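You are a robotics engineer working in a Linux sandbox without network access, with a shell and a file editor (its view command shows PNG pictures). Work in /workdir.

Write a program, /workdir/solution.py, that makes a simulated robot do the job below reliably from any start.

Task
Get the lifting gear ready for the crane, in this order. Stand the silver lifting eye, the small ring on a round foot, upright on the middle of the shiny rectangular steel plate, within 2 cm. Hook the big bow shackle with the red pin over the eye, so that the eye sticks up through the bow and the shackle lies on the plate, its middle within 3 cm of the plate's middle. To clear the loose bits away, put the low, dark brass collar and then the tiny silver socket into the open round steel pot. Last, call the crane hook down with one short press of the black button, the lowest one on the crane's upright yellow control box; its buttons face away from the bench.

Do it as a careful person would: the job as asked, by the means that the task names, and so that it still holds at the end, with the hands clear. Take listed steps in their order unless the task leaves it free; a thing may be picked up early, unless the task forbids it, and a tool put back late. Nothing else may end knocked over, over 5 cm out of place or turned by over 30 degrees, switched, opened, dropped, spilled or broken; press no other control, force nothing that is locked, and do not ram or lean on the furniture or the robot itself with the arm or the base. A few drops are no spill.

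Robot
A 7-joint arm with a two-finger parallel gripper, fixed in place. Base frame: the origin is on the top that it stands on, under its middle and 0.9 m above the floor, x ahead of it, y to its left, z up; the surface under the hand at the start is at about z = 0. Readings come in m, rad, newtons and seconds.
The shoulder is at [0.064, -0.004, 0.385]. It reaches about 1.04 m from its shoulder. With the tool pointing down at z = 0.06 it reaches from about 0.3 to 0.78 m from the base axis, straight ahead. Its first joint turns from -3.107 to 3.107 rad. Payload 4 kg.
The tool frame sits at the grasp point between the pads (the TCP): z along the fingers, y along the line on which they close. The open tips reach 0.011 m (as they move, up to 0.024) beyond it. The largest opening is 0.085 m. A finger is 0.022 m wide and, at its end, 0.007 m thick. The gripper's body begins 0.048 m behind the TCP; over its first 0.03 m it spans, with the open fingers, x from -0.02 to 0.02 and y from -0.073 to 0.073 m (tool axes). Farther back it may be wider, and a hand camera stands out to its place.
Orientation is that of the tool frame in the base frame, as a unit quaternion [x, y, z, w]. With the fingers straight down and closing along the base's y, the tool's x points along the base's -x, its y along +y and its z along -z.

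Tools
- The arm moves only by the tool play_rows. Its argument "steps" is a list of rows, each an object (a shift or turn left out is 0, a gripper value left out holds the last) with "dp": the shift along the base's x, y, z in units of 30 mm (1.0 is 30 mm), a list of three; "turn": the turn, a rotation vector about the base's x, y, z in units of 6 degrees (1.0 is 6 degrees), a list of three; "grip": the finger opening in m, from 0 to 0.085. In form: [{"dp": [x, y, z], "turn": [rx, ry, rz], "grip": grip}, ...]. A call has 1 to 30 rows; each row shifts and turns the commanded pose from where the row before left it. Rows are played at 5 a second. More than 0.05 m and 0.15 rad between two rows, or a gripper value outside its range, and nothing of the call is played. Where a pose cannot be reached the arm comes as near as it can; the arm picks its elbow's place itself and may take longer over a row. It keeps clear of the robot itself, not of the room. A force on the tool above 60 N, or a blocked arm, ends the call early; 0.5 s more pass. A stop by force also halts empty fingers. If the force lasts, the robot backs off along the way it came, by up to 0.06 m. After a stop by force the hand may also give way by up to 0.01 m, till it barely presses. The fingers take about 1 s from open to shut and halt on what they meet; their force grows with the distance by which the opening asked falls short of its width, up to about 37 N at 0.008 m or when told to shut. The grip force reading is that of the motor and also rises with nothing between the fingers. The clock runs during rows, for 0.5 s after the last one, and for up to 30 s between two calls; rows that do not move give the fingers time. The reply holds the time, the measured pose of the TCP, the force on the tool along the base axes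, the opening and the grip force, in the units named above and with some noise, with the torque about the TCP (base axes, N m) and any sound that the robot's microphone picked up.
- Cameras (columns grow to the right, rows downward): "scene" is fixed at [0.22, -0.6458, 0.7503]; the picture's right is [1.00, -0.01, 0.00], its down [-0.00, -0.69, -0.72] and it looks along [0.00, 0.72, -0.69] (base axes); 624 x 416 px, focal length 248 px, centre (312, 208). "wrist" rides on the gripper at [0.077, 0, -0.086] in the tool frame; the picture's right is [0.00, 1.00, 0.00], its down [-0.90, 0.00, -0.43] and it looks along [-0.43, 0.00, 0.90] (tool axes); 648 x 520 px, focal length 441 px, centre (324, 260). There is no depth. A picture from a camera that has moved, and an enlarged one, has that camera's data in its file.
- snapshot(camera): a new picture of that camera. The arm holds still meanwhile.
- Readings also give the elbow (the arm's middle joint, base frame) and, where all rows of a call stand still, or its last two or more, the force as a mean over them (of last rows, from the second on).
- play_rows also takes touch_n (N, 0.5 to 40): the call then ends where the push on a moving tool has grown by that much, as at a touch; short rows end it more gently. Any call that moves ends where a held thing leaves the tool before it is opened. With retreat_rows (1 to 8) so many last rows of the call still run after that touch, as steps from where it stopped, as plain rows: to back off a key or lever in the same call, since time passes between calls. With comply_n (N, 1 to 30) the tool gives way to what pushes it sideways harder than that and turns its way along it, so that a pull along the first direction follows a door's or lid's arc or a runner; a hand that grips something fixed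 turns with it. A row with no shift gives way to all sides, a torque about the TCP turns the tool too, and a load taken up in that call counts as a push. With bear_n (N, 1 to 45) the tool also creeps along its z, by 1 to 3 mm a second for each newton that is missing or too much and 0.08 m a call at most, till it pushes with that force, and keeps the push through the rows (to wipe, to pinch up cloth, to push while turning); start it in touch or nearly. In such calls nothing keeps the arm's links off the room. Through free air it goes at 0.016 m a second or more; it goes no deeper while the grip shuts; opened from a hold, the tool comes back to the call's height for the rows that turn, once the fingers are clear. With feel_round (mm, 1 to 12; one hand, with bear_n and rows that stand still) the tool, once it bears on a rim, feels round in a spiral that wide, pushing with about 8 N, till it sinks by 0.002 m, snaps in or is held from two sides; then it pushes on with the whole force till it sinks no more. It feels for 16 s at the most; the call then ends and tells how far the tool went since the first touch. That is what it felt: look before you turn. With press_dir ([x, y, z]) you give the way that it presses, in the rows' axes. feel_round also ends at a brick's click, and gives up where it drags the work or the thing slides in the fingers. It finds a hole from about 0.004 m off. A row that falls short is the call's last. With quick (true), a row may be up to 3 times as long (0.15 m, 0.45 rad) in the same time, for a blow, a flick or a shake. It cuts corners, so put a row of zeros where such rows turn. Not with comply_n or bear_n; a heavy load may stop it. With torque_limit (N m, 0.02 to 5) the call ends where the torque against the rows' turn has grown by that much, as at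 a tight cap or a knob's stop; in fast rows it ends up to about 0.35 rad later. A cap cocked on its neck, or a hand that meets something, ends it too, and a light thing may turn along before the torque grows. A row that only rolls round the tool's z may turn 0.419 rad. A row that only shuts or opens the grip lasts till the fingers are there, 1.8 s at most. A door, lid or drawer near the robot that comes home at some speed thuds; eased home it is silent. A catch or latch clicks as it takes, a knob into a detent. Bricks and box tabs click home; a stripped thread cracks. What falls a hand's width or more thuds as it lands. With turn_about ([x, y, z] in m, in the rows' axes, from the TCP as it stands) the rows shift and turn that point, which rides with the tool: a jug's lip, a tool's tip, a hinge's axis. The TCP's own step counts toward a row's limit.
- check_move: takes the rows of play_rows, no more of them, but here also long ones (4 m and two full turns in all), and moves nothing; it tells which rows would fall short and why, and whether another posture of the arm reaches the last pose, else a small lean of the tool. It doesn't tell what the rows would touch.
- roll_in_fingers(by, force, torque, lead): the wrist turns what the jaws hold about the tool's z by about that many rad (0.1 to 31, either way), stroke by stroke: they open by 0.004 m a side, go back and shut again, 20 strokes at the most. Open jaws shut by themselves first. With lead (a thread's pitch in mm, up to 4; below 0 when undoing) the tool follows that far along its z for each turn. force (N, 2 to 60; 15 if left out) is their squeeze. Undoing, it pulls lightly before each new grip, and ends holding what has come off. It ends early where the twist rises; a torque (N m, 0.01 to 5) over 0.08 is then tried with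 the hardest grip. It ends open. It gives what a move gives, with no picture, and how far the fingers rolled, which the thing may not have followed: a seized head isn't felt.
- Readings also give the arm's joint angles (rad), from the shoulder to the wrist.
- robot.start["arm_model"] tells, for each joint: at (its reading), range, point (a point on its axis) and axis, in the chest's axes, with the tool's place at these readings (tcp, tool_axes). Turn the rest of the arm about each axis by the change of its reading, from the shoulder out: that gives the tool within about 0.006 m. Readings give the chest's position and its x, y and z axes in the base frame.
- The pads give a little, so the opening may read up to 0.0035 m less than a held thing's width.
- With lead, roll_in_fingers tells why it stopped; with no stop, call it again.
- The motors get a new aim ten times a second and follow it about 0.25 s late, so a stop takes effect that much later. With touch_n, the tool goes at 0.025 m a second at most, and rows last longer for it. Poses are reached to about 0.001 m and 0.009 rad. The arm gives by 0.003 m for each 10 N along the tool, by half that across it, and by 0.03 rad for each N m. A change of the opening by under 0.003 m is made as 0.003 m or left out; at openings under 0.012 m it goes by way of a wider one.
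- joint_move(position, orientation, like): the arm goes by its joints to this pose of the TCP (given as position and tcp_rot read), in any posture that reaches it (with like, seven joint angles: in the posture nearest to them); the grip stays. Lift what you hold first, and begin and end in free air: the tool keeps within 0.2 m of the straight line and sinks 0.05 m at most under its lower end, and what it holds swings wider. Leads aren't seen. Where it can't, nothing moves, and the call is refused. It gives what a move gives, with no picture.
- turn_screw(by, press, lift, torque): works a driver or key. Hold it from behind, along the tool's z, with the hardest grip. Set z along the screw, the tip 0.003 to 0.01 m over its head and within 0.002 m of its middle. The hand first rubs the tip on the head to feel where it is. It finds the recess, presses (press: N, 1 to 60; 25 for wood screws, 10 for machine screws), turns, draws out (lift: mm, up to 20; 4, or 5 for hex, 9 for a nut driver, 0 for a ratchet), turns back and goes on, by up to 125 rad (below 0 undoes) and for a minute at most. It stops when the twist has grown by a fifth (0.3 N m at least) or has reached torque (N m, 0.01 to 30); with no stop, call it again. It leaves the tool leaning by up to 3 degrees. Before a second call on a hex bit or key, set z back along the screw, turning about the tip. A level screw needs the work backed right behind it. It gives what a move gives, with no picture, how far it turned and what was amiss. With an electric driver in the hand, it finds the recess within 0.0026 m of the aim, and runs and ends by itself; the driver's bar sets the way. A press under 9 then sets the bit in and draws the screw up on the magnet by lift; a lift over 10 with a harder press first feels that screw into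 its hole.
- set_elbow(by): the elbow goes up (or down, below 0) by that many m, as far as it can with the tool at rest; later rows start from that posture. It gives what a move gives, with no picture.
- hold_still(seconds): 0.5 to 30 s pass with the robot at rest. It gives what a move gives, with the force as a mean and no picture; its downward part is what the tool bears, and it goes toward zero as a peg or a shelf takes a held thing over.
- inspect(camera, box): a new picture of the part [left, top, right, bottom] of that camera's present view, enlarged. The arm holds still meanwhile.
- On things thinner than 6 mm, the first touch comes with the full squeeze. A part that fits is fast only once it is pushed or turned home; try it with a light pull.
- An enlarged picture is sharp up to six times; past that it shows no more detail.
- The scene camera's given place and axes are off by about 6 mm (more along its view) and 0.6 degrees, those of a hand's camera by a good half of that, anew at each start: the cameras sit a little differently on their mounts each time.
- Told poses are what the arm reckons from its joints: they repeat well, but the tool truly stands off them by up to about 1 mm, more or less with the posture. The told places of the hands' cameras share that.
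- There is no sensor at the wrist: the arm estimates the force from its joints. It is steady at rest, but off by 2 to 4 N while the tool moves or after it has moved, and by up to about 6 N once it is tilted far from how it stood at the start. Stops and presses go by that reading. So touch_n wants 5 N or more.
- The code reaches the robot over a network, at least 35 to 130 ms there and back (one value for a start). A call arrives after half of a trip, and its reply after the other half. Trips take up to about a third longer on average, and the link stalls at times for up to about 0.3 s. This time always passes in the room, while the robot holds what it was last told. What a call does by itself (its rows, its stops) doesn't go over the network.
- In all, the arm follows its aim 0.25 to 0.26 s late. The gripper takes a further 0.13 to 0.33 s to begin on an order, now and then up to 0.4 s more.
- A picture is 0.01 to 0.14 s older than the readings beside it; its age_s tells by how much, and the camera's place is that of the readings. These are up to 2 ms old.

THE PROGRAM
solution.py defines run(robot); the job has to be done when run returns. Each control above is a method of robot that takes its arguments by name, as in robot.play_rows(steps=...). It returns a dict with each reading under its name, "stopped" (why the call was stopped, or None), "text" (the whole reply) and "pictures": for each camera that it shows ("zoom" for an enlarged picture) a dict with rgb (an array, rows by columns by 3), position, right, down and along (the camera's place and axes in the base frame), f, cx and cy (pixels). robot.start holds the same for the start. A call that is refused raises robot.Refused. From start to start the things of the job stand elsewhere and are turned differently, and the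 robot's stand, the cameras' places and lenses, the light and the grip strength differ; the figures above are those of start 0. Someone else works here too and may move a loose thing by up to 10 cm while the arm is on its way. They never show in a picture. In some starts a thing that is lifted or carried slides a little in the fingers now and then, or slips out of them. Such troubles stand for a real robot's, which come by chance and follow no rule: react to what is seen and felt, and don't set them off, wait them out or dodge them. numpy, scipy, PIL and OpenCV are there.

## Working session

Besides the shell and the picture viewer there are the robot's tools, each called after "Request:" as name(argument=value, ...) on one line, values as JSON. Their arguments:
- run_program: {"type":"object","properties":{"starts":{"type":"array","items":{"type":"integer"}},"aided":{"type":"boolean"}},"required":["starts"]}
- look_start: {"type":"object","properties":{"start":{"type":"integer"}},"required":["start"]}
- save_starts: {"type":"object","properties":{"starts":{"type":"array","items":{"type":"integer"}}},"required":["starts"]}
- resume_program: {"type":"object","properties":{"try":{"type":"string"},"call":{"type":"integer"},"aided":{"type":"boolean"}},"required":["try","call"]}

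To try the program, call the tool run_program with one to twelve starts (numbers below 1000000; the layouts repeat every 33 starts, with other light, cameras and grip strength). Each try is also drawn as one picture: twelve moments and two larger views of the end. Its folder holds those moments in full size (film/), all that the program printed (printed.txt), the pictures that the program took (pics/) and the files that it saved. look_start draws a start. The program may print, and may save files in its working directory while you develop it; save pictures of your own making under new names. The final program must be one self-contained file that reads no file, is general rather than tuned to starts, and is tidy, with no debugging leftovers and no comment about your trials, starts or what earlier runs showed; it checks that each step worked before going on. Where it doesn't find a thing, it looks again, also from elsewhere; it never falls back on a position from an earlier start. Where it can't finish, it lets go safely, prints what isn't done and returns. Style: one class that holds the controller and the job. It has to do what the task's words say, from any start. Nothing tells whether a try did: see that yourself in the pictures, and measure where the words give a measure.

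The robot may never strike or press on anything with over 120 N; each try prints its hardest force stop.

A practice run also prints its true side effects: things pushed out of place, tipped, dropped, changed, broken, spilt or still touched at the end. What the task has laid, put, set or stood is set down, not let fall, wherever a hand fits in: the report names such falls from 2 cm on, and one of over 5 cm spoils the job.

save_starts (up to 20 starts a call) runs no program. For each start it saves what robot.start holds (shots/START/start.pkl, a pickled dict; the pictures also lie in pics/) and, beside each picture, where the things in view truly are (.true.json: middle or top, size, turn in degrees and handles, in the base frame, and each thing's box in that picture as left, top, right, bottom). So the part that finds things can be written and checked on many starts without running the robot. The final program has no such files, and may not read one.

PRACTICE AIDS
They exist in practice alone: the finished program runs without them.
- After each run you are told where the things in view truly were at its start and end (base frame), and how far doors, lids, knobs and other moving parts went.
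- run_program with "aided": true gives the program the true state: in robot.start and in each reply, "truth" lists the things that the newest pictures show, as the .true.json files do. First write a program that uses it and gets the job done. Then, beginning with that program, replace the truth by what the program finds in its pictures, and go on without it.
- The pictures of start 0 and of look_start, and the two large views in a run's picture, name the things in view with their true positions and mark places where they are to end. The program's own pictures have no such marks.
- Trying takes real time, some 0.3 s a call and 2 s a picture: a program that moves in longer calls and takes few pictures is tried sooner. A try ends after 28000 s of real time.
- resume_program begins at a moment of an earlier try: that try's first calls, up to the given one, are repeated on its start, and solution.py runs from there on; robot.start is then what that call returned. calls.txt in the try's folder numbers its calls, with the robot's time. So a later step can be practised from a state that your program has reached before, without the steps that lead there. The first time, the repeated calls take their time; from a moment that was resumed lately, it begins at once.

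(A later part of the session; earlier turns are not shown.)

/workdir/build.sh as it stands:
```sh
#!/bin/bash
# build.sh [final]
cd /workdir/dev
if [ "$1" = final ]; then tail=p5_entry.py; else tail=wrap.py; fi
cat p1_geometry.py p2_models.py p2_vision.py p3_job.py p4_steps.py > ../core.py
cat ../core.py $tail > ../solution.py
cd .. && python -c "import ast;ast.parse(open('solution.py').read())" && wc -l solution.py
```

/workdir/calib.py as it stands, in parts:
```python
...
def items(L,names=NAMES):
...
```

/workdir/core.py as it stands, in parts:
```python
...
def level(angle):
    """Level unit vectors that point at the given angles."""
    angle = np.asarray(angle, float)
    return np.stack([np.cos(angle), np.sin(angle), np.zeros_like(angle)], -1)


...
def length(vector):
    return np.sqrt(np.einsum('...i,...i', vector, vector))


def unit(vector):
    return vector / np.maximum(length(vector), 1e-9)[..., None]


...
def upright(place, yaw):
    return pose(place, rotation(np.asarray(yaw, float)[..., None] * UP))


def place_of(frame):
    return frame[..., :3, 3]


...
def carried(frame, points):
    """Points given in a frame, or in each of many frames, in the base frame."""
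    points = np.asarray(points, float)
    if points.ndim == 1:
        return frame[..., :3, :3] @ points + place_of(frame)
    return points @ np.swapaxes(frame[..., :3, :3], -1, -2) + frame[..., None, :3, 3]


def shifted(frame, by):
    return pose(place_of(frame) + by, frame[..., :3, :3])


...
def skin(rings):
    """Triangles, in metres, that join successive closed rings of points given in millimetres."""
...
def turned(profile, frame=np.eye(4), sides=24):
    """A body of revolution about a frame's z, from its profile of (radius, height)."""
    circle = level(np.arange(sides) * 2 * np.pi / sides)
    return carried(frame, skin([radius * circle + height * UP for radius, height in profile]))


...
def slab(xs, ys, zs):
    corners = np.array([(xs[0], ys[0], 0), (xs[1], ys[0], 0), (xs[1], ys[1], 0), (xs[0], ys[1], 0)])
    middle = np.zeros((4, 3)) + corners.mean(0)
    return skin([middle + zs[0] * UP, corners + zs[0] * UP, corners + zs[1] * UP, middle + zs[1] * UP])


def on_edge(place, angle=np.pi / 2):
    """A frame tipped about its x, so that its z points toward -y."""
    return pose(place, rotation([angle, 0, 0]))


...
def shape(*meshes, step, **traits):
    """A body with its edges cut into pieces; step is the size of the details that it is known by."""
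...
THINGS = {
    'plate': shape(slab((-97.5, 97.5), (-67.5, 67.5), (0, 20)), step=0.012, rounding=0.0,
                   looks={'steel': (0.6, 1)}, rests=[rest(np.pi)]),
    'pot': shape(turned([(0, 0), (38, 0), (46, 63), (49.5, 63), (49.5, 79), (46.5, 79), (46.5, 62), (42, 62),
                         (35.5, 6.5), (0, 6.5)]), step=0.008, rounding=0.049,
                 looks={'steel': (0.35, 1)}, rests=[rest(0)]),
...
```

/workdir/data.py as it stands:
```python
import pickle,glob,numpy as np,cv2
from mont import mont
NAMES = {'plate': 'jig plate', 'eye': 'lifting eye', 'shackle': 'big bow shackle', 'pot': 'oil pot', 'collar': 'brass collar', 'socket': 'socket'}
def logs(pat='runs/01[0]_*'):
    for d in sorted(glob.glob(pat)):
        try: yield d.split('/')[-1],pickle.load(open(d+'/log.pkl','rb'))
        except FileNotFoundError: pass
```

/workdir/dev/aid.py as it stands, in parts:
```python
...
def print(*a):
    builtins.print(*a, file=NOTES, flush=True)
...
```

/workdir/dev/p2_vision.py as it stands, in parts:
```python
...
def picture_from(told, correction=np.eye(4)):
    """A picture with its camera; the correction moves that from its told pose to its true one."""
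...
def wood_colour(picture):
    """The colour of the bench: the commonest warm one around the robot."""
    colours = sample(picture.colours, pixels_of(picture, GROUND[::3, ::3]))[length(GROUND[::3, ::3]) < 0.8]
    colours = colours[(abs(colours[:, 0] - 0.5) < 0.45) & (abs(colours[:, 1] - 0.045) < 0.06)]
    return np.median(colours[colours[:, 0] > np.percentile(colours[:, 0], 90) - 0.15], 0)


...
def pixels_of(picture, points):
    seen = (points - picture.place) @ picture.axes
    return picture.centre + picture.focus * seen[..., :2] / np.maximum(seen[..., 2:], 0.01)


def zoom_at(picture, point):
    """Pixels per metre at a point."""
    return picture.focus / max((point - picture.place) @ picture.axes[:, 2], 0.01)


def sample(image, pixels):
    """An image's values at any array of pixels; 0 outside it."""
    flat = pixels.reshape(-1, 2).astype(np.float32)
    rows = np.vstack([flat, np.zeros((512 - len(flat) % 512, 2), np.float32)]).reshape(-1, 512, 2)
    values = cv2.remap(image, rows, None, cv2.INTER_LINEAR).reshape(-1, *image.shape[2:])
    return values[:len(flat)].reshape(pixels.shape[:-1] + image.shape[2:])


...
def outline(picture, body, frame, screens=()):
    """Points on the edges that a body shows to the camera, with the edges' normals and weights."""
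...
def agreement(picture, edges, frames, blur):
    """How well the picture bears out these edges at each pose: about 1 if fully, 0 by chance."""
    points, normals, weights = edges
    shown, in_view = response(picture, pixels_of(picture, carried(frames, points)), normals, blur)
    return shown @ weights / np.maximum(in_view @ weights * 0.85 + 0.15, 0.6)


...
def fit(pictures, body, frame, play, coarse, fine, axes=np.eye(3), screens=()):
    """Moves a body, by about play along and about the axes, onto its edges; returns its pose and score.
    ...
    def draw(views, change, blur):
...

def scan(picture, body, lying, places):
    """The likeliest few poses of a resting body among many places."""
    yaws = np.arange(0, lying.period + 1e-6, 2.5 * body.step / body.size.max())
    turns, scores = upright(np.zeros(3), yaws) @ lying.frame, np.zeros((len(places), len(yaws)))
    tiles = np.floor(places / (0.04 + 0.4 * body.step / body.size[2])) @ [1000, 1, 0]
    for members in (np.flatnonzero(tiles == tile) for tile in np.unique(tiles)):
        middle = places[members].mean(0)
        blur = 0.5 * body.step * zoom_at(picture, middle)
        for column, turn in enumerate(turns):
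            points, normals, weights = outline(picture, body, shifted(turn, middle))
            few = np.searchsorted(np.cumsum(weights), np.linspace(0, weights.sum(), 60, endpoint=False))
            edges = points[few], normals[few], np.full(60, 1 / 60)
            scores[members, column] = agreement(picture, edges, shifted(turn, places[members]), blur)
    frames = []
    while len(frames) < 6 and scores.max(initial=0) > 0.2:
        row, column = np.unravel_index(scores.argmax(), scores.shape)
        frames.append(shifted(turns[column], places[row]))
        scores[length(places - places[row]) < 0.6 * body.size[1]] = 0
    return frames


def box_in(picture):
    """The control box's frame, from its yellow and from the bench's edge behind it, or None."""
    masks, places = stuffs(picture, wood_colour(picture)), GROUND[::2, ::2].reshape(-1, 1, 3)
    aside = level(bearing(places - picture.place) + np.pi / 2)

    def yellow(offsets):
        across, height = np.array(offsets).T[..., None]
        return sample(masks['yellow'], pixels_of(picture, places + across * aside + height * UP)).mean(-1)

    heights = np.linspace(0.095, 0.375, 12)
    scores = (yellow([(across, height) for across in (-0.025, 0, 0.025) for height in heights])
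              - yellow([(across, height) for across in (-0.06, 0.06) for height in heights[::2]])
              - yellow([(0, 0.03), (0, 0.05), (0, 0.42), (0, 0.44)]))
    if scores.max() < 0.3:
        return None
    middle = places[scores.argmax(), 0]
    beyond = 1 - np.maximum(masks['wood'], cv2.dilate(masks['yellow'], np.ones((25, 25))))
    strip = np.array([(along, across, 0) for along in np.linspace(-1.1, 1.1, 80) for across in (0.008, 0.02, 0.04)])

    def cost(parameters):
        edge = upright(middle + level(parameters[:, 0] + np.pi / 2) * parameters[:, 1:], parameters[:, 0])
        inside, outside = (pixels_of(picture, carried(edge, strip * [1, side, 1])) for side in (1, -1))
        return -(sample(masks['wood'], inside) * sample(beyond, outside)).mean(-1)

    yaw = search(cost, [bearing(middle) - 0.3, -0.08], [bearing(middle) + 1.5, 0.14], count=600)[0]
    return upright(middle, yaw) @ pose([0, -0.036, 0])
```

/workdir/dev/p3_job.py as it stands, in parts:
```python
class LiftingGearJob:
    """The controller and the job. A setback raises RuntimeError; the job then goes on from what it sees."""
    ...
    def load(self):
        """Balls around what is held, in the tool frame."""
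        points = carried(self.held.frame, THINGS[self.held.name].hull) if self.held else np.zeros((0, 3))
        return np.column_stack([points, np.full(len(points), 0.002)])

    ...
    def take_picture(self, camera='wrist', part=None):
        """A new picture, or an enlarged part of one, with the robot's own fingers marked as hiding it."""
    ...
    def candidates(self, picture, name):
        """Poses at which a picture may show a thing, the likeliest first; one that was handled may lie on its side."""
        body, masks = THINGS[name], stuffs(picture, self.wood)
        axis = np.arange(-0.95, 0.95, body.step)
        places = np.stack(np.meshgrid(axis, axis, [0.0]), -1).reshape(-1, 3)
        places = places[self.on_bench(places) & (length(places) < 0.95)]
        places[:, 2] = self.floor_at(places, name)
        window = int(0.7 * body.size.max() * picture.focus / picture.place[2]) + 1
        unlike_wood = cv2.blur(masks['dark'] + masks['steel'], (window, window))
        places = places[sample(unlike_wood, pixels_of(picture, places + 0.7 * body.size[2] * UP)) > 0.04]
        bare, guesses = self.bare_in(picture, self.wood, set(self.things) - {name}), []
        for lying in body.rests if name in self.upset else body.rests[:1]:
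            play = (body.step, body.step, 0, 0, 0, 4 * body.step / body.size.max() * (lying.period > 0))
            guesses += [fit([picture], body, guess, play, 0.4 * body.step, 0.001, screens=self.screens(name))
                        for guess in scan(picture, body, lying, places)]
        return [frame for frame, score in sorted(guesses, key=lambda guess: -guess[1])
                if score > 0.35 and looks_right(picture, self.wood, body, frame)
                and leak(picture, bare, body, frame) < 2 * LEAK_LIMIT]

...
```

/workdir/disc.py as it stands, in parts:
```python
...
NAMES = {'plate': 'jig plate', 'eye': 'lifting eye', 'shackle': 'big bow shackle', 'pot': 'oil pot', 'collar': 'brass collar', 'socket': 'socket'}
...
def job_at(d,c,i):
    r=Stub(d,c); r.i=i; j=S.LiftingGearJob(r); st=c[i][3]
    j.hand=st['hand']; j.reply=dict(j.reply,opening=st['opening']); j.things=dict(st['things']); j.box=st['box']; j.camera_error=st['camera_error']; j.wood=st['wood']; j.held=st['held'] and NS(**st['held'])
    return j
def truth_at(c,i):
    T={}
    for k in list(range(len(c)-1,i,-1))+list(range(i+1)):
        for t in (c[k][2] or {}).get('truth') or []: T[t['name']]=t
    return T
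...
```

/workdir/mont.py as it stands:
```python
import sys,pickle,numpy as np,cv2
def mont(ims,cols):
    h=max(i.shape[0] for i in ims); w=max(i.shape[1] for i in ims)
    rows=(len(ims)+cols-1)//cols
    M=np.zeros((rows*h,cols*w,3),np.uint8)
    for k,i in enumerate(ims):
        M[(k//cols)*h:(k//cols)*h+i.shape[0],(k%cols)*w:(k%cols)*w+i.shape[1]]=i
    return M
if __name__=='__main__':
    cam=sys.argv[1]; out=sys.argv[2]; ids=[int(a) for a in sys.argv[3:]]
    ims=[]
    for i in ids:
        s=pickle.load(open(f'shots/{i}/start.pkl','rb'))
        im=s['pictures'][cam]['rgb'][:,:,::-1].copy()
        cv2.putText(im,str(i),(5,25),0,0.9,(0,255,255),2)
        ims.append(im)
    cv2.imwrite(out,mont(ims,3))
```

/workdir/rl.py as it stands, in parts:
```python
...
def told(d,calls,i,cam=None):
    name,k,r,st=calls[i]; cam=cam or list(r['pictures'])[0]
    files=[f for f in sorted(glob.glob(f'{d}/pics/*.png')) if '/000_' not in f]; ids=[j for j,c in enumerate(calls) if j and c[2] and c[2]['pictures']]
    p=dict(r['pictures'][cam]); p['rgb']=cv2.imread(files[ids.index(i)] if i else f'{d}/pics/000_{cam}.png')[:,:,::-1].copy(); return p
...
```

View /workdir/view/m.png

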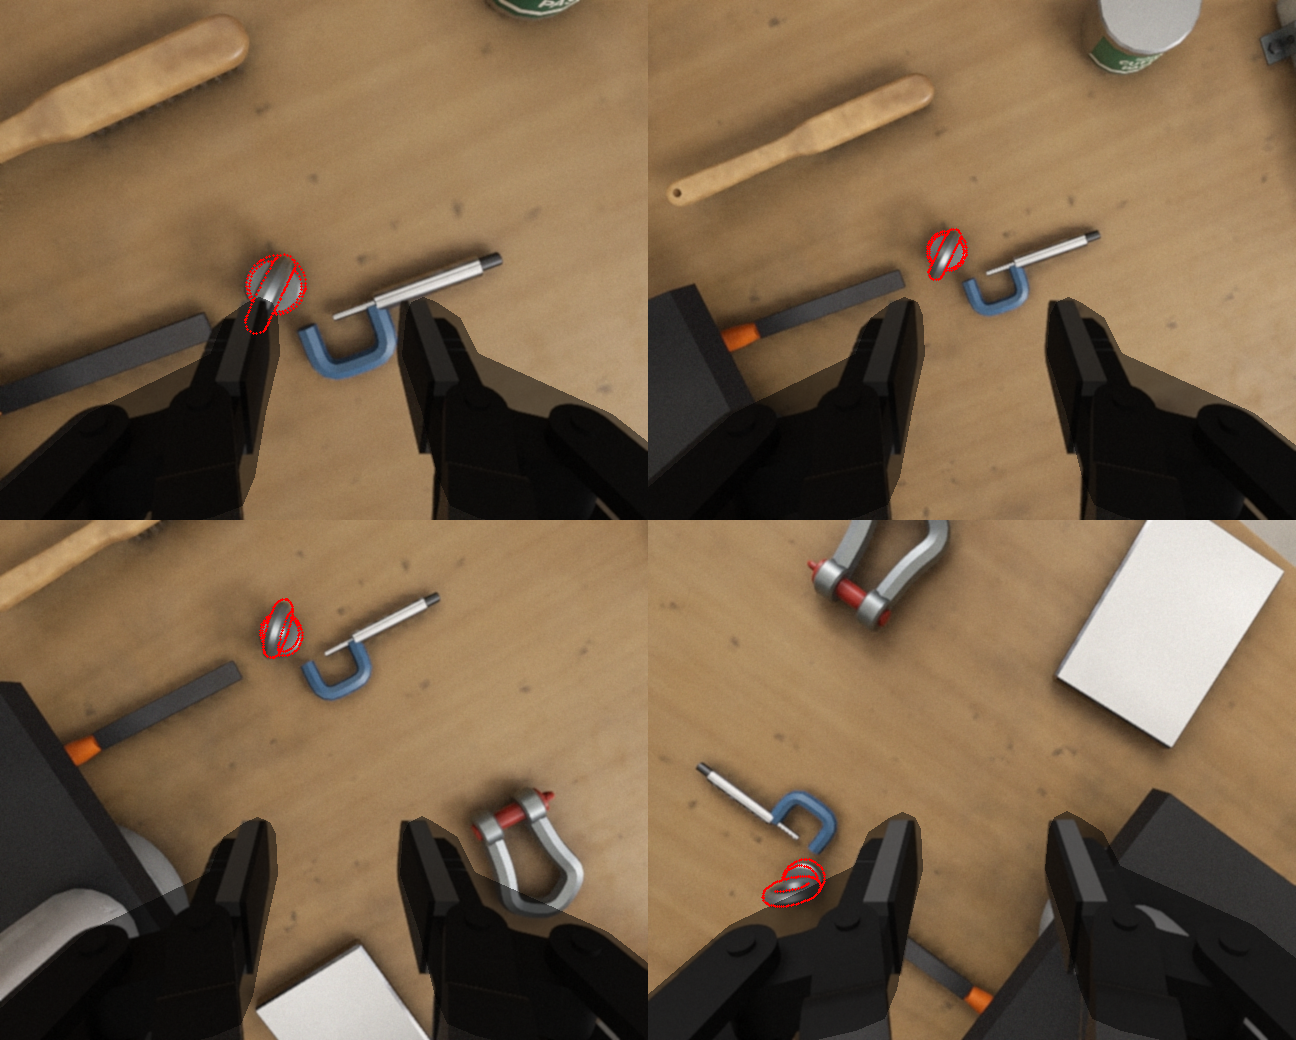

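```bash
cd /workdir; cat > mkset.py <<'EOF'
"""Labelled wide wrist pictures: (label, told picture, hand, opening, camera_error, wood, box, {name: true centre, yaw})."""
from disc import *
import data
out=[]
for name,L in data.logs('runs/010_*'):
    sv=[l for l in L if l['cam']=='wrist' and l['tag'].startswith('survey') and '_z_' not in l['tag']][:5]
    p=S.picture_from(sv[0]['pic']); pads,sc=S.fit([p],S.PADS,sv[0]['hand'],(0.014,0.014,0.014,0.004,0.004,0.01),0.001,0.0003,p.axes)
    ce=np.linalg.inv(pads)@sv[0]['hand']; wood=S.wood_colour(S.picture_from(sv[1]['pic']))
    for l in sv: out.append(dict(label=name+l['tag'],told=l['pic'],hand=l['hand'],opening=l['opening'],ce=ce,wood=wood,box=l['box'],T=sv[-1]['known']))
for run in sys.argv[1:]:
    d,c=load(run); first=[i for i,x in enumerate(c) if x[3] and x[3]['held']]; first=first[0] if first else len(c)
    for i,(name,k,r,st) in enumerate(c[:first]):
        if name!='snapshot' or k['camera']!='wrist' or st['wood'] is None or st['hand'][2,3]<0.2: continue
        out.append(dict(label='%s#%d'%(run,i),told=told(d,c,i),hand=st['hand'],opening=st['opening'],ce=st['camera_error'],wood=st['wood'],box=st['box'],T=truth_at(c,i)))
pickle.dump(out,open('set.pkl','wb')); print(len(out))
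EOF
cat > evalset.py <<'EOF'
from disc import *
start=pickle.load(open('shots/0/start.pkl','rb'))
def job_of(e):
    j=S.LiftingGearJob(NS(start=start,snapshot=lambda camera:{'pictures':{camera:e['told']}}))
    j.hand=e['hand']; j.reply=dict(j.reply,opening=e['opening']); j.box=e['box']; j.camera_error=e['ce']; j.wood=e['wood']; return j
if __name__=='__main__':
    D=pickle.load(open('set.pkl','rb'))[int(sys.argv[1])::2]; names=sys.argv[2:] or list(S.THINGS); stat={n:[0,0,0,0,0.] for n in names}
    for e in D:
        j=job_of(e); p=j.take_picture()
        for n in names:
            if NAMES[n] not in e['T']: continue
            t=e['T'][NAMES[n]]; ctr=np.array(t['centre']); b=S.THINGS[n]; tf=S.upright(ctr*[1,1,0],np.radians(t['yaw']))
            vis=S.sample(p.clear,S.pixels_of(p,S.carried(tf,b.hull))).mean(); t0=time.process_time()
            C=j.candidates(p,n); s=''.join('T' if S.length((S.carried(f,b.middle)-ctr)[:2])<0.017 else 'f' for f in C)
            st=stat[n]; st[4]+=time.process_time()-t0; st[3]+=s[:3].count('f')
            if vis>0.95:
                st[0]+=1; st[1]+=s[:1]=='T'; st[2]+='T' in s[:3]
                if 'T' not in s[:3]: print('miss',e['label'],n,s)
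    for n,st in stat.items(): print(n,'visible %d first %d top3 %d false %d cpu %.2f'%(*st[:4],st[4]/len(D)))
EOF
export OMP_NUM_THREADS=1 OPENBLAS_NUM_THREADS=1; python mkset.py 015_start1 015_start2; (python evalset.py 0 > o1.txt 2>&1 &); python evalset.py 1 > o2.txt 2>&1; sleep 5; cat o1.txt o2.txt
```

```text
78
miss 010_start3survey2 eye fff
miss 015_start1#28 shackle 
miss 015_start1#62 eye f
miss 015_start2#10 socket 
plate visible 6 first 6 top3 6 false 17 cpu 0.25
pot visible 5 first 5 top3 5 false 9 cpu 0.15
shackle visible 12 first 11 top3 11 false 0 cpu 0.99
eye visible 17 first 15 top3 15 false 24 cpu 1.04
collar visible 21 first 21 top3 21 false 27 cpu 0.12
socket visible 20 first 19 top3 19 false 33 cpu 0.18
miss 010_start1survey2 eye fff
miss 015_start1#57 eye fff
plate visible 6 first 6 top3 6 false 22 cpu 0.25
pot visible 9 first 9 top3 9 false 11 cpu 0.16
shackle visible 10 first 10 top3 10 false 1 cpu 1.01
eye visible 19 first 17 top3 17 false 34 cpu 1.03
collar visible 23 first 23 top3 23 false 23 cpu 0.12
socket visible 13 first 13 top3 13 false 50 cpu 0.18
```

```bash
cd /workdir/dev && python - <<'EOF'
s=open('p2_vision.py').read()
old=s[s.index("def scan("):s.index("def box_in(")]
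new='''def scan(picture, bare, body, lying, places):
    """The likeliest few poses of a resting body among many places, by its edges and the bare ground around it."""
    yaws = np.arange(0, lying.period + 1e-6, 2.5 * body.step / body.size.max())
    turns, scores = upright(np.zeros(3), yaws) @ lying.frame, np.zeros((len(places), len(yaws)))
    tiles = np.floor(places / (0.04 + 0.4 * body.step / body.size[2])) @ [1000, 1, 0]
    for members in (np.flatnonzero(tiles == tile) for tile in np.unique(tiles)):
        middle = places[members].mean(0)
        reach = body.step * zoom_at(picture, middle)
        for column, turn in enumerate(turns):
            frames = shifted(turn, places[members])
            points, normals, weights = outline(picture, body, shifted(turn, middle))
            weights = weights / np.sqrt(np.cos(normals[:, None] - normals) ** 16 @ weights)
            few = np.searchsorted(np.cumsum(weights), np.linspace(0, weights.sum(), 60, endpoint=False))
            edges = points[few], normals[few], np.full(60, 1 / 60)
            corners, outward = pixels_of(picture, carried(frames, body.hull)), level(np.arange(16) * np.pi / 8)[:, :2]
            rim = corners[:, (corners[0] @ outward.T).argmax(0)]
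            in_view = sample(picture.clear, rim).mean(-1) > 0.75
            around = sample(bare + 1 - picture.clear, rim + 1.5 * reach * outward).mean(-1)
            scores[members, column] = in_view * (agreement(picture, edges, frames, reach / 2) + 0.6 * (around - 1))
    frames = []
    while len(frames) < 4 and scores.max(initial=0) > 0.15:
        row, column = np.unravel_index(scores.argmax(), scores.shape)
        frames.append(shifted(turns[column], places[row]))
        scores[length(places - places[row]) < 0.6 * body.size[1]] = 0
    return frames


'''
s=s.replace(old,new)
open('p2_vision.py','w').write(s)
s=open('p3_job.py').read()
s=s.replace("scan(picture, body, lying, places)","scan(picture, bare, body, lying, places)")
open('p3_job.py','w').write(s)
EOF
cd ..; ./build.sh; export OMP_NUM_THREADS=1 OPENBLAS_NUM_THREADS=1; (python evalset.py 0 > o1.txt 2>&1 &); python evalset.py 1 > o2.txt 2>&1; sleep 8; cat o1.txt o2.txt
```

```text
1484 solution.py
miss 015_start1#28 shackle 
miss 015_start2#10 socket 
plate visible 6 first 6 top3 6 false 3 cpu 0.39
pot visible 5 first 5 top3 5 false 3 cpu 0.33
shackle visible 12 first 11 top3 11 false 1 cpu 6.25
eye visible 17 first 17 top3 17 false 3 cpu 3.52
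collar visible 21 first 21 top3 21 false 5 cpu 0.11
socket visible 20 first 19 top3 19 false 8 cpu 0.21
plate visible 6 first 6 top3 6 false 4 cpu 0.39
pot visible 9 first 9 top3 9 false 6 cpu 0.34
shackle visible 10 first 10 top3 10 false 0 cpu 6.42
eye visible 19 first 19 top3 19 false 2 cpu 3.48
collar visible 23 first 23 top3 23 false 5 cpu 0.11
socket visible 13 first 13 top3 13 false 17 cpu 0.21
```

```bash
cd /workdir/dev && python - <<'EOF'
s=open('p2_vision.py').read()
s=s.replace("""            weights = weights / np.sqrt(np.cos(normals[:, None] - normals) ** 16 @ weights)
""","""            ways = np.int32(normals % np.pi * 2)
            weights = weights / np.sqrt(np.bincount(ways, weights)[ways] + 1e-9)
""")
open('p2_vision.py','w').write(s)
EOF
cd ..; ./build.sh; export OMP_NUM_THREADS=1 OPENBLAS_NUM_THREADS=1; (python evalset.py 0 eye shackle > o1.txt 2>&1 &); python evalset.py 1 eye shackle > o2.txt 2>&1; sleep 4; cat o1.txt o2.txt
cat > boxopt.py <<'EOF'
from disc import *
ims=[]
for run in sys.argv[1:]:
    d,c=load(run)
    ids=[i for i,x in enumerate(c) if x[0]=='snapshot' and x[1]['camera']=='wrist' and x[3]['wood'] is not None]
    for i in ids[:1]+(ids[-3:] if 'start1' in run else []):
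        j=job_at(d,c,i); p=j.take_picture(); T=truth_at(c,0)
        F=S.upright(np.array(T['crane hoist down button']['centre'])*[1,1,0],np.radians(T['big bow shackle']['yaw']+90))
        im=told(d,c,i)['rgb'][:,:,::-1].copy(); draw(im,p,S.BOX,F); ims.append(im)
cv2.imwrite('view/m.png',mont(ims,3))
EOF
python boxopt.py 015_start1 015_start2
```

```text
1485 solution.py
miss 015_start1#28 shackle 
eye visible 17 first 17 top3 17 false 4 cpu 1.37
shackle visible 12 first 11 top3 11 false 0 cpu 1.23
eye visible 19 first 18 top3 19 false 3 cpu 1.38
shackle visible 10 first 10 top3 10 false 0 cpu 1.28
```

View /workdir/view/m.png

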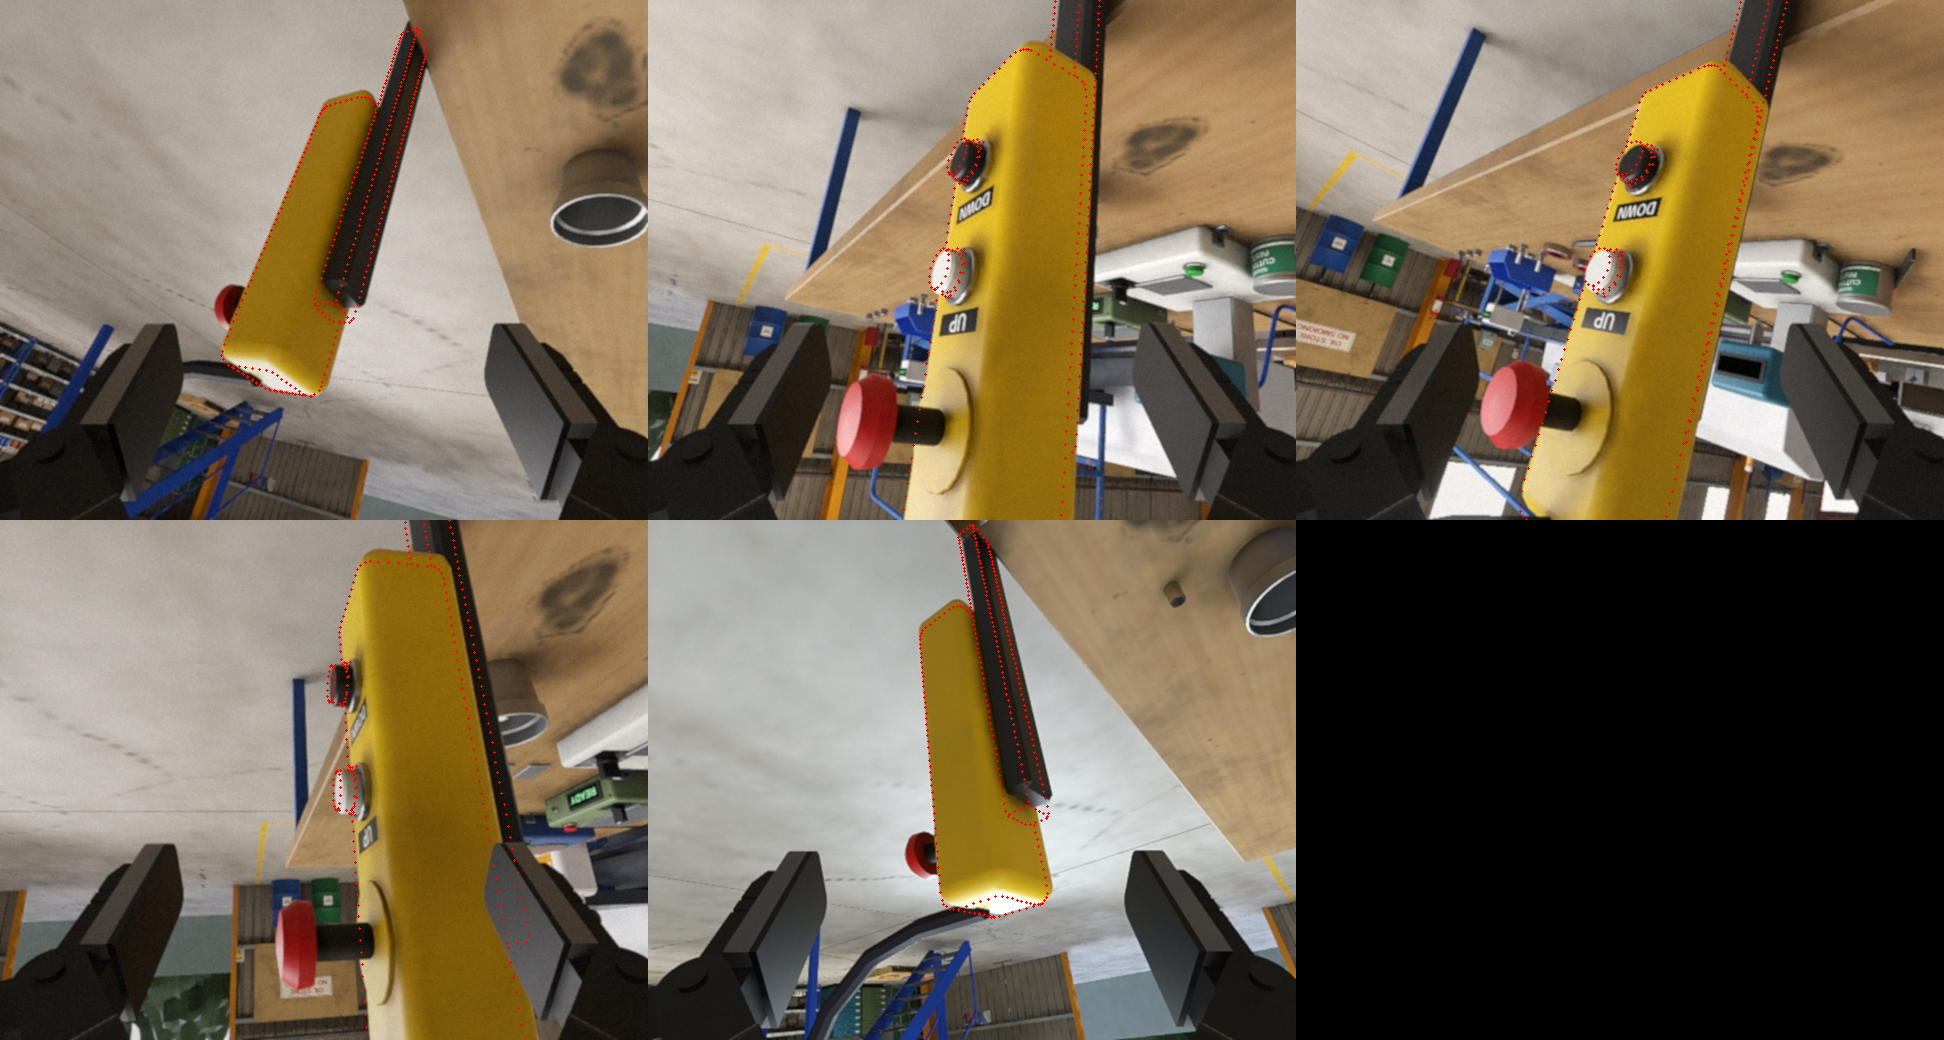

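```bash
cd /workdir; cat > boxopt.py <<'EOF'
from disc import *
V=[]
for run in sys.argv[1:]:
    d,c=load(run)
    ids=[i for i,x in enumerate(c) if x[0]=='snapshot' and x[1]['camera']=='wrist' and x[3]['wood'] is not None]
    for i in ids:
        j=job_at(d,c,i); T=truth_at(c,0)
        F=S.upright(np.array(T['crane hoist down button']['centre'])*[1,1,0],np.radians(T['big bow shackle']['yaw']+90))
        t=c[i][2]['pictures']['wrist']; ctr=S.carried(F,[0,0.03,0.2])-t['position']
        if S.unit(ctr)@t['along']<0.93: continue
        p=j.take_picture(); p.rgb=told(d,c,i)['rgb']; V.append((p,F))
print(len(V))
def mesh(P):
    W,y0,y1,R,z0,z1,pw,p0,p1,pt,br,bf,bb,cr,cb,sr,sf,sb,st,dr=P
    corners=[(W-R,y1-R),(R-W,y1-R),(R-W,y0+R),(W-R,y0+R)]
    prof=[(R*np.sin(a),z0+R-R*np.cos(a)) for a in np.linspace(0,np.pi/2,4)]+[(R*np.cos(a),z1-R+R*np.sin(a)) for a in np.linspace(0,np.pi/2,4)]
    rings=[[np.array([*c,h])+r*S.level((q+s)*np.pi/2) for q,c in enumerate(corners) for s in np.linspace(0,1,5)] for r,h in prof]
    keys=[S.turned([(cr,-y0),(cr,-cb),(br,-cb),(br,-bf),(0,-bf)],S.on_edge([0,0,h]),16) for h in (0.16,0.23)]
    stop=S.turned([(st,-y0),(st,-sb),(sr,-sb),(sr,-sf-dr),(sr-dr,-sf),(0,-sf)],S.on_edge([0,0,0.31]),16)
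    return S.shape(S.skin(rings),S.slab((R-W,W-R),(y0+R,y1-R),(z0,z1)),S.slab((-pw,pw),(p0,p1),(-40,pt)),stop,*keys,step=0.008)
names='W y0 y1 R z0 z1 pw p0 p1 pt br bf bb cr cb sr sf sb st dr'.split()
P=np.array([39,7,67,10,80,376,13,67,87,300,11.5,-7,0,15,2,22,-38,-24,8,4.])
def score(P,blur):
    b=mesh(P); return np.mean([S.agreement(p,S.outline(p,b,F),F,blur*S.zoom_at(p,S.place_of(F)+0.2*S.UP)) for p,F in V])
for blur,steps in ((0.002,(-5,-3,-1.5,1.5,3,5)),(0.0012,(-3,-2,-1,1,2,3)),(0.0008,(-1.5,-.7,.7,1.5)),(0.0007,(-1,-.5,.5,1))):
    best=score(P,blur)
    for k in range(len(P)):
        if names[k]=='bb': continue
        base=P.copy()
        for s in steps:
            Q=base.copy(); Q[k]+=s; v=score(Q,blur)
            if v>best: best,P=v,Q
    print(round(best,3),dict(zip(names,np.round(P,1).tolist())))
ims=[]
for p,F in V[:6]:
    im=p.rgb[:,:,::-1].copy(); draw(im,p,mesh(P),F); ims.append(im)
cv2.imwrite('view/m.png',mont(ims,3))
EOF
export OMP_NUM_THREADS=1 OPENBLAS_NUM_THREADS=1; python boxopt.py 015_start1 015_start2
```

```text
5
0.73 {'W': 34.0, 'y0': 7.0, 'y1': 67.0, 'R': 10.0, 'z0': 78.5, 'z1': 371.0, 'pw': 18.0, 'p0': 72.0, 'p1': 90.0, 'pt': 297.0, 'br': 13.0, 'bf': -4.0, 'bb': 0.0, 'cr': 10.0, 'cb': 7.0, 'sr': 20.5, 'sf': -41.0, 'sb': -25.5, 'st': 9.5, 'dr': 2.5}
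0.797 {'W': 37.0, 'y0': 9.0, 'y1': 69.0, 'R': 10.0, 'z0': 80.5, 'z1': 371.0, 'pw': 17.0, 'p0': 71.0, 'p1': 90.0, 'pt': 300.0, 'br': 13.0, 'bf': -5.0, 'bb': 0.0, 'cr': 10.0, 'cb': 7.0, 'sr': 18.5, 'sf': -41.0, 'sb': -24.5, 'st': 8.5, 'dr': 1.5}
0.806 {'W': 37.7, 'y0': 9.7, 'y1': 68.3, 'R': 10.0, 'z0': 81.2, 'z1': 371.0, 'pw': 16.3, 'p0': 69.5, 'p1': 90.7, 'pt': 301.5, 'br': 13.0, 'bf': -4.3, 'bb': 0.0, 'cr': 10.0, 'cb': 7.0, 'sr': 17.8, 'sf': -40.3, 'sb': -23.8, 'st': 8.5, 'dr': 1.5}
0.809 {'W': 38.2, 'y0': 9.7, 'y1': 68.3, 'R': 10.0, 'z0': 82.2, 'z1': 372.0, 'pw': 16.3, 'p0': 69.0, 'p1': 90.7, 'pt': 300.5, 'br': 13.0, 'bf': -4.8, 'bb': 0.0, 'cr': 10.0, 'cb': 7.0, 'sr': 17.3, 'sf': -40.3, 'sb': -23.3, 'st': 8.5, 'dr': 1.0}
```

View /workdir/view/m.png

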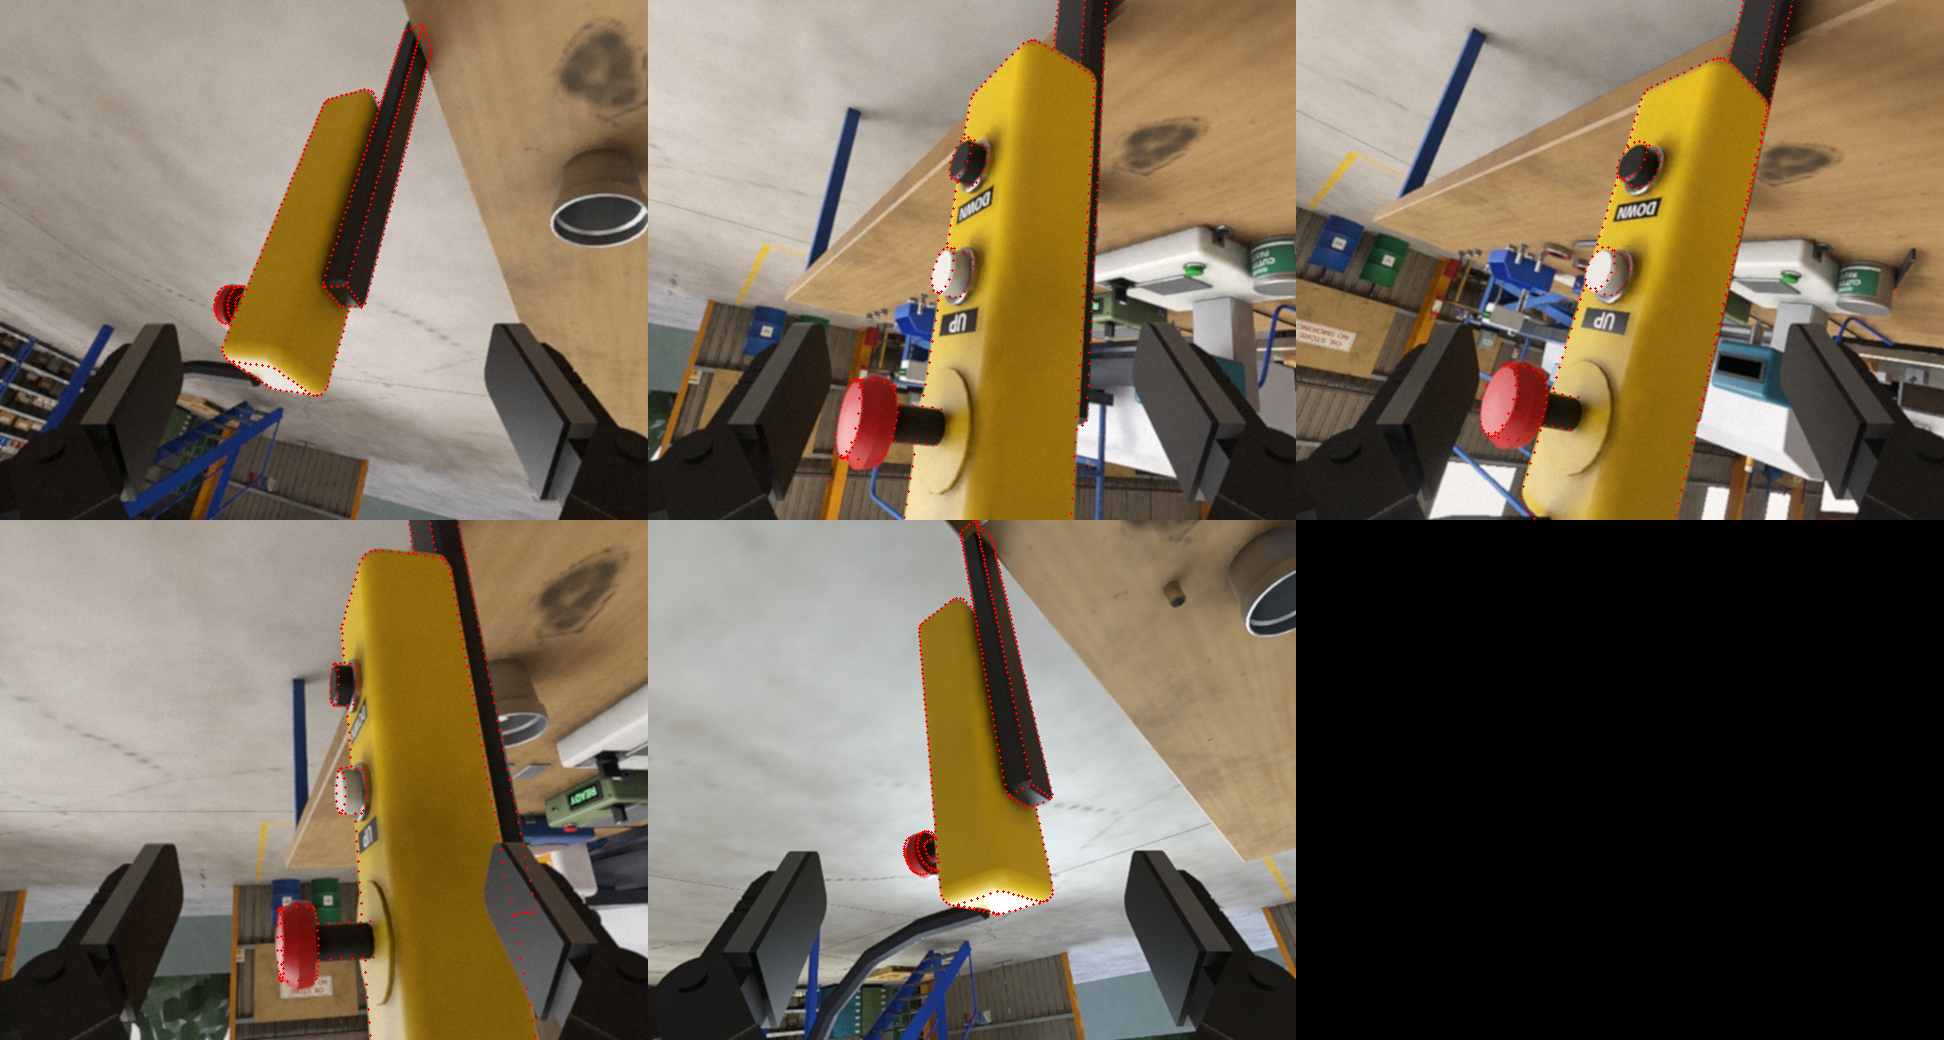

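```bash
cd /workdir; python - <<'EOF'
from rl import *
d,c=load('015_start1')
for i in range(324,330): print(i,c[i][0],{k:v for k,v in c[i][1].items() if k!='steps'},c[i][2]['text'][:420].replace('\n',' | '))
EOF
ls runs/015_start1/film | tail -5; grep -h -B1 -A3 "heard" runs/011_*/notes.txt runs/010_start1/notes.txt | tail -20 | cut -c1-200
```

```text
324 play_rows {} time: 498.8 | position: [0.4386, -0.5279, 0.2979] | tcp_rot: [-0.065, 0.924, 0.05, 0.373] | force: [-0.9, 0.6, 0.0] | mean force: [-0.84, 0.68, 0.0] | torque: [-0.24, -0.15, -0.12] | opening: 0.0 | grasp_force: 25.0 | joint angles: [-0.925, 0.942, 0.782, 1.215, -1.368, 1.548, -1.161] | elbow: [0.261, -0.2789, 0.628] | joints allow a turn about the tool's z of: [1.92, -4.189] | chest position: [-0.0001, -0.0001, 0.385] | chest axes: [[1.0, 0
325 play_rows {} time: 503.0 | position: [0.4748, -0.5864, 0.1881] | tcp_rot: [0.623, -0.512, 0.29, -0.515] | force: [0.0, 0.3, 1.3] | torque: [-0.11, 0.11, 0.01] | opening: 0.0 | grasp_force: 25.1 | joint angles: [-1.285, 1.518, 0.429, 0.492, -1.637, 1.714, 0.293] | elbow: [0.1732, -0.4048, 0.4041] | joints allow a turn about the tool's z of: [3.316, -2.793] | chest position: [-0.0001, -0.0001, 0.385] | chest axes: [[1.0, 0.0, 0.0], [0.0, 1.0, 0.0], [0.0
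326 play_rows {} time: 505.0 | position: [0.5312, -0.5268, 0.1707] | tcp_rot: [0.623, -0.515, 0.288, -0.513] | force: [-1.5, 1.1, 2.5] | torque: [-0.27, 0.03, -0.17] | opening: 0.0 | grasp_force: 24.6 | joint angles: [-1.119, 1.415, 0.435, 0.85, -1.669, 1.635, 0.492] | elbow: [0.2361, -0.3771, 0.4479] | joints allow a turn about the tool's z of: [3.491, -2.618] | chest position: [-0.0001, -0.0001, 0.385] | chest axes: [[1.0, 0.0, 0.0], [0.0, 1.0, 0.0], [0
327 play_rows {'touch_n': 15, 'retreat_rows': 2} time: 507.6 | position: [0.5302, -0.5277, 0.1698] | tcp_rot: [0.622, -0.515, 0.287, -0.515] | force: [0.3, 0.4, 3.2] | torque: [-0.17, 0.4, 0.12] | opening: 0.0 | grasp_force: 25.2 | joint angles: [-1.126, 1.419, 0.424, 0.838, -1.658, 1.634, 0.483] | elbow: [0.2341, -0.378, 0.4461] | joints allow a turn about the tool's z of: [3.491, -2.618] | a touch in row 5; it went on from row 6 | chest position: [-0.0001, -0.0001, 0.385] | chest axes: 
328 play_rows {} time: 509.2 | position: [0.53, -0.5185, 0.1693] | tcp_rot: [0.622, -0.516, 0.288, -0.514] | force: [-0.3, -1.3, 2.4] | torque: [-0.13, 0.08, 0.14] | opening: 0.0 | grasp_force: 24.2 | joint angles: [-1.114, 1.398, 0.421, 0.901, -1.655, 1.628, 0.524] | elbow: [0.2381, -0.375, 0.4539] | joints allow a turn about the tool's z of: [3.491, -2.443] | chest position: [-0.0001, -0.0001, 0.385] | chest axes: [[1.0, 0.0, 0.0], [0.0, 1.0, 0.0], [0.0
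329 play_rows {} time: 510.9 | position: [0.4754, -0.5862, 0.1876] | tcp_rot: [0.62, -0.516, 0.285, -0.517] | force: [-0.1, 1.3, 1.2] | torque: [-0.2, 0.09, -0.2] | opening: 0.0 | grasp_force: 25.6 | joint angles: [-1.288, 1.524, 0.417, 0.478, -1.625, 1.712, 0.272] | elbow: [0.1721, -0.405, 0.402] | joints allow a turn about the tool's z of: [3.316, -2.793] | chest position: [-0.0001, -0.0001, 0.385] | chest axes: [[1.0, -0.0001, 0.0], [0.0001, 1.0, 0.0],
07_218s.png
08_271s.png
09_341s.png
10_430s.png
11_511s.png
168 press plan True r0.70 z0.166 tw-35 lean26,68 off 328.8mm 105.9deg [ 0.89  0.36 -0.29] op 0.0 Fz 0.6 q 
   heard click 181.0
181 pressed click None op 0.0 Fz 1.8 q 
cpu 8 time 187.8
```

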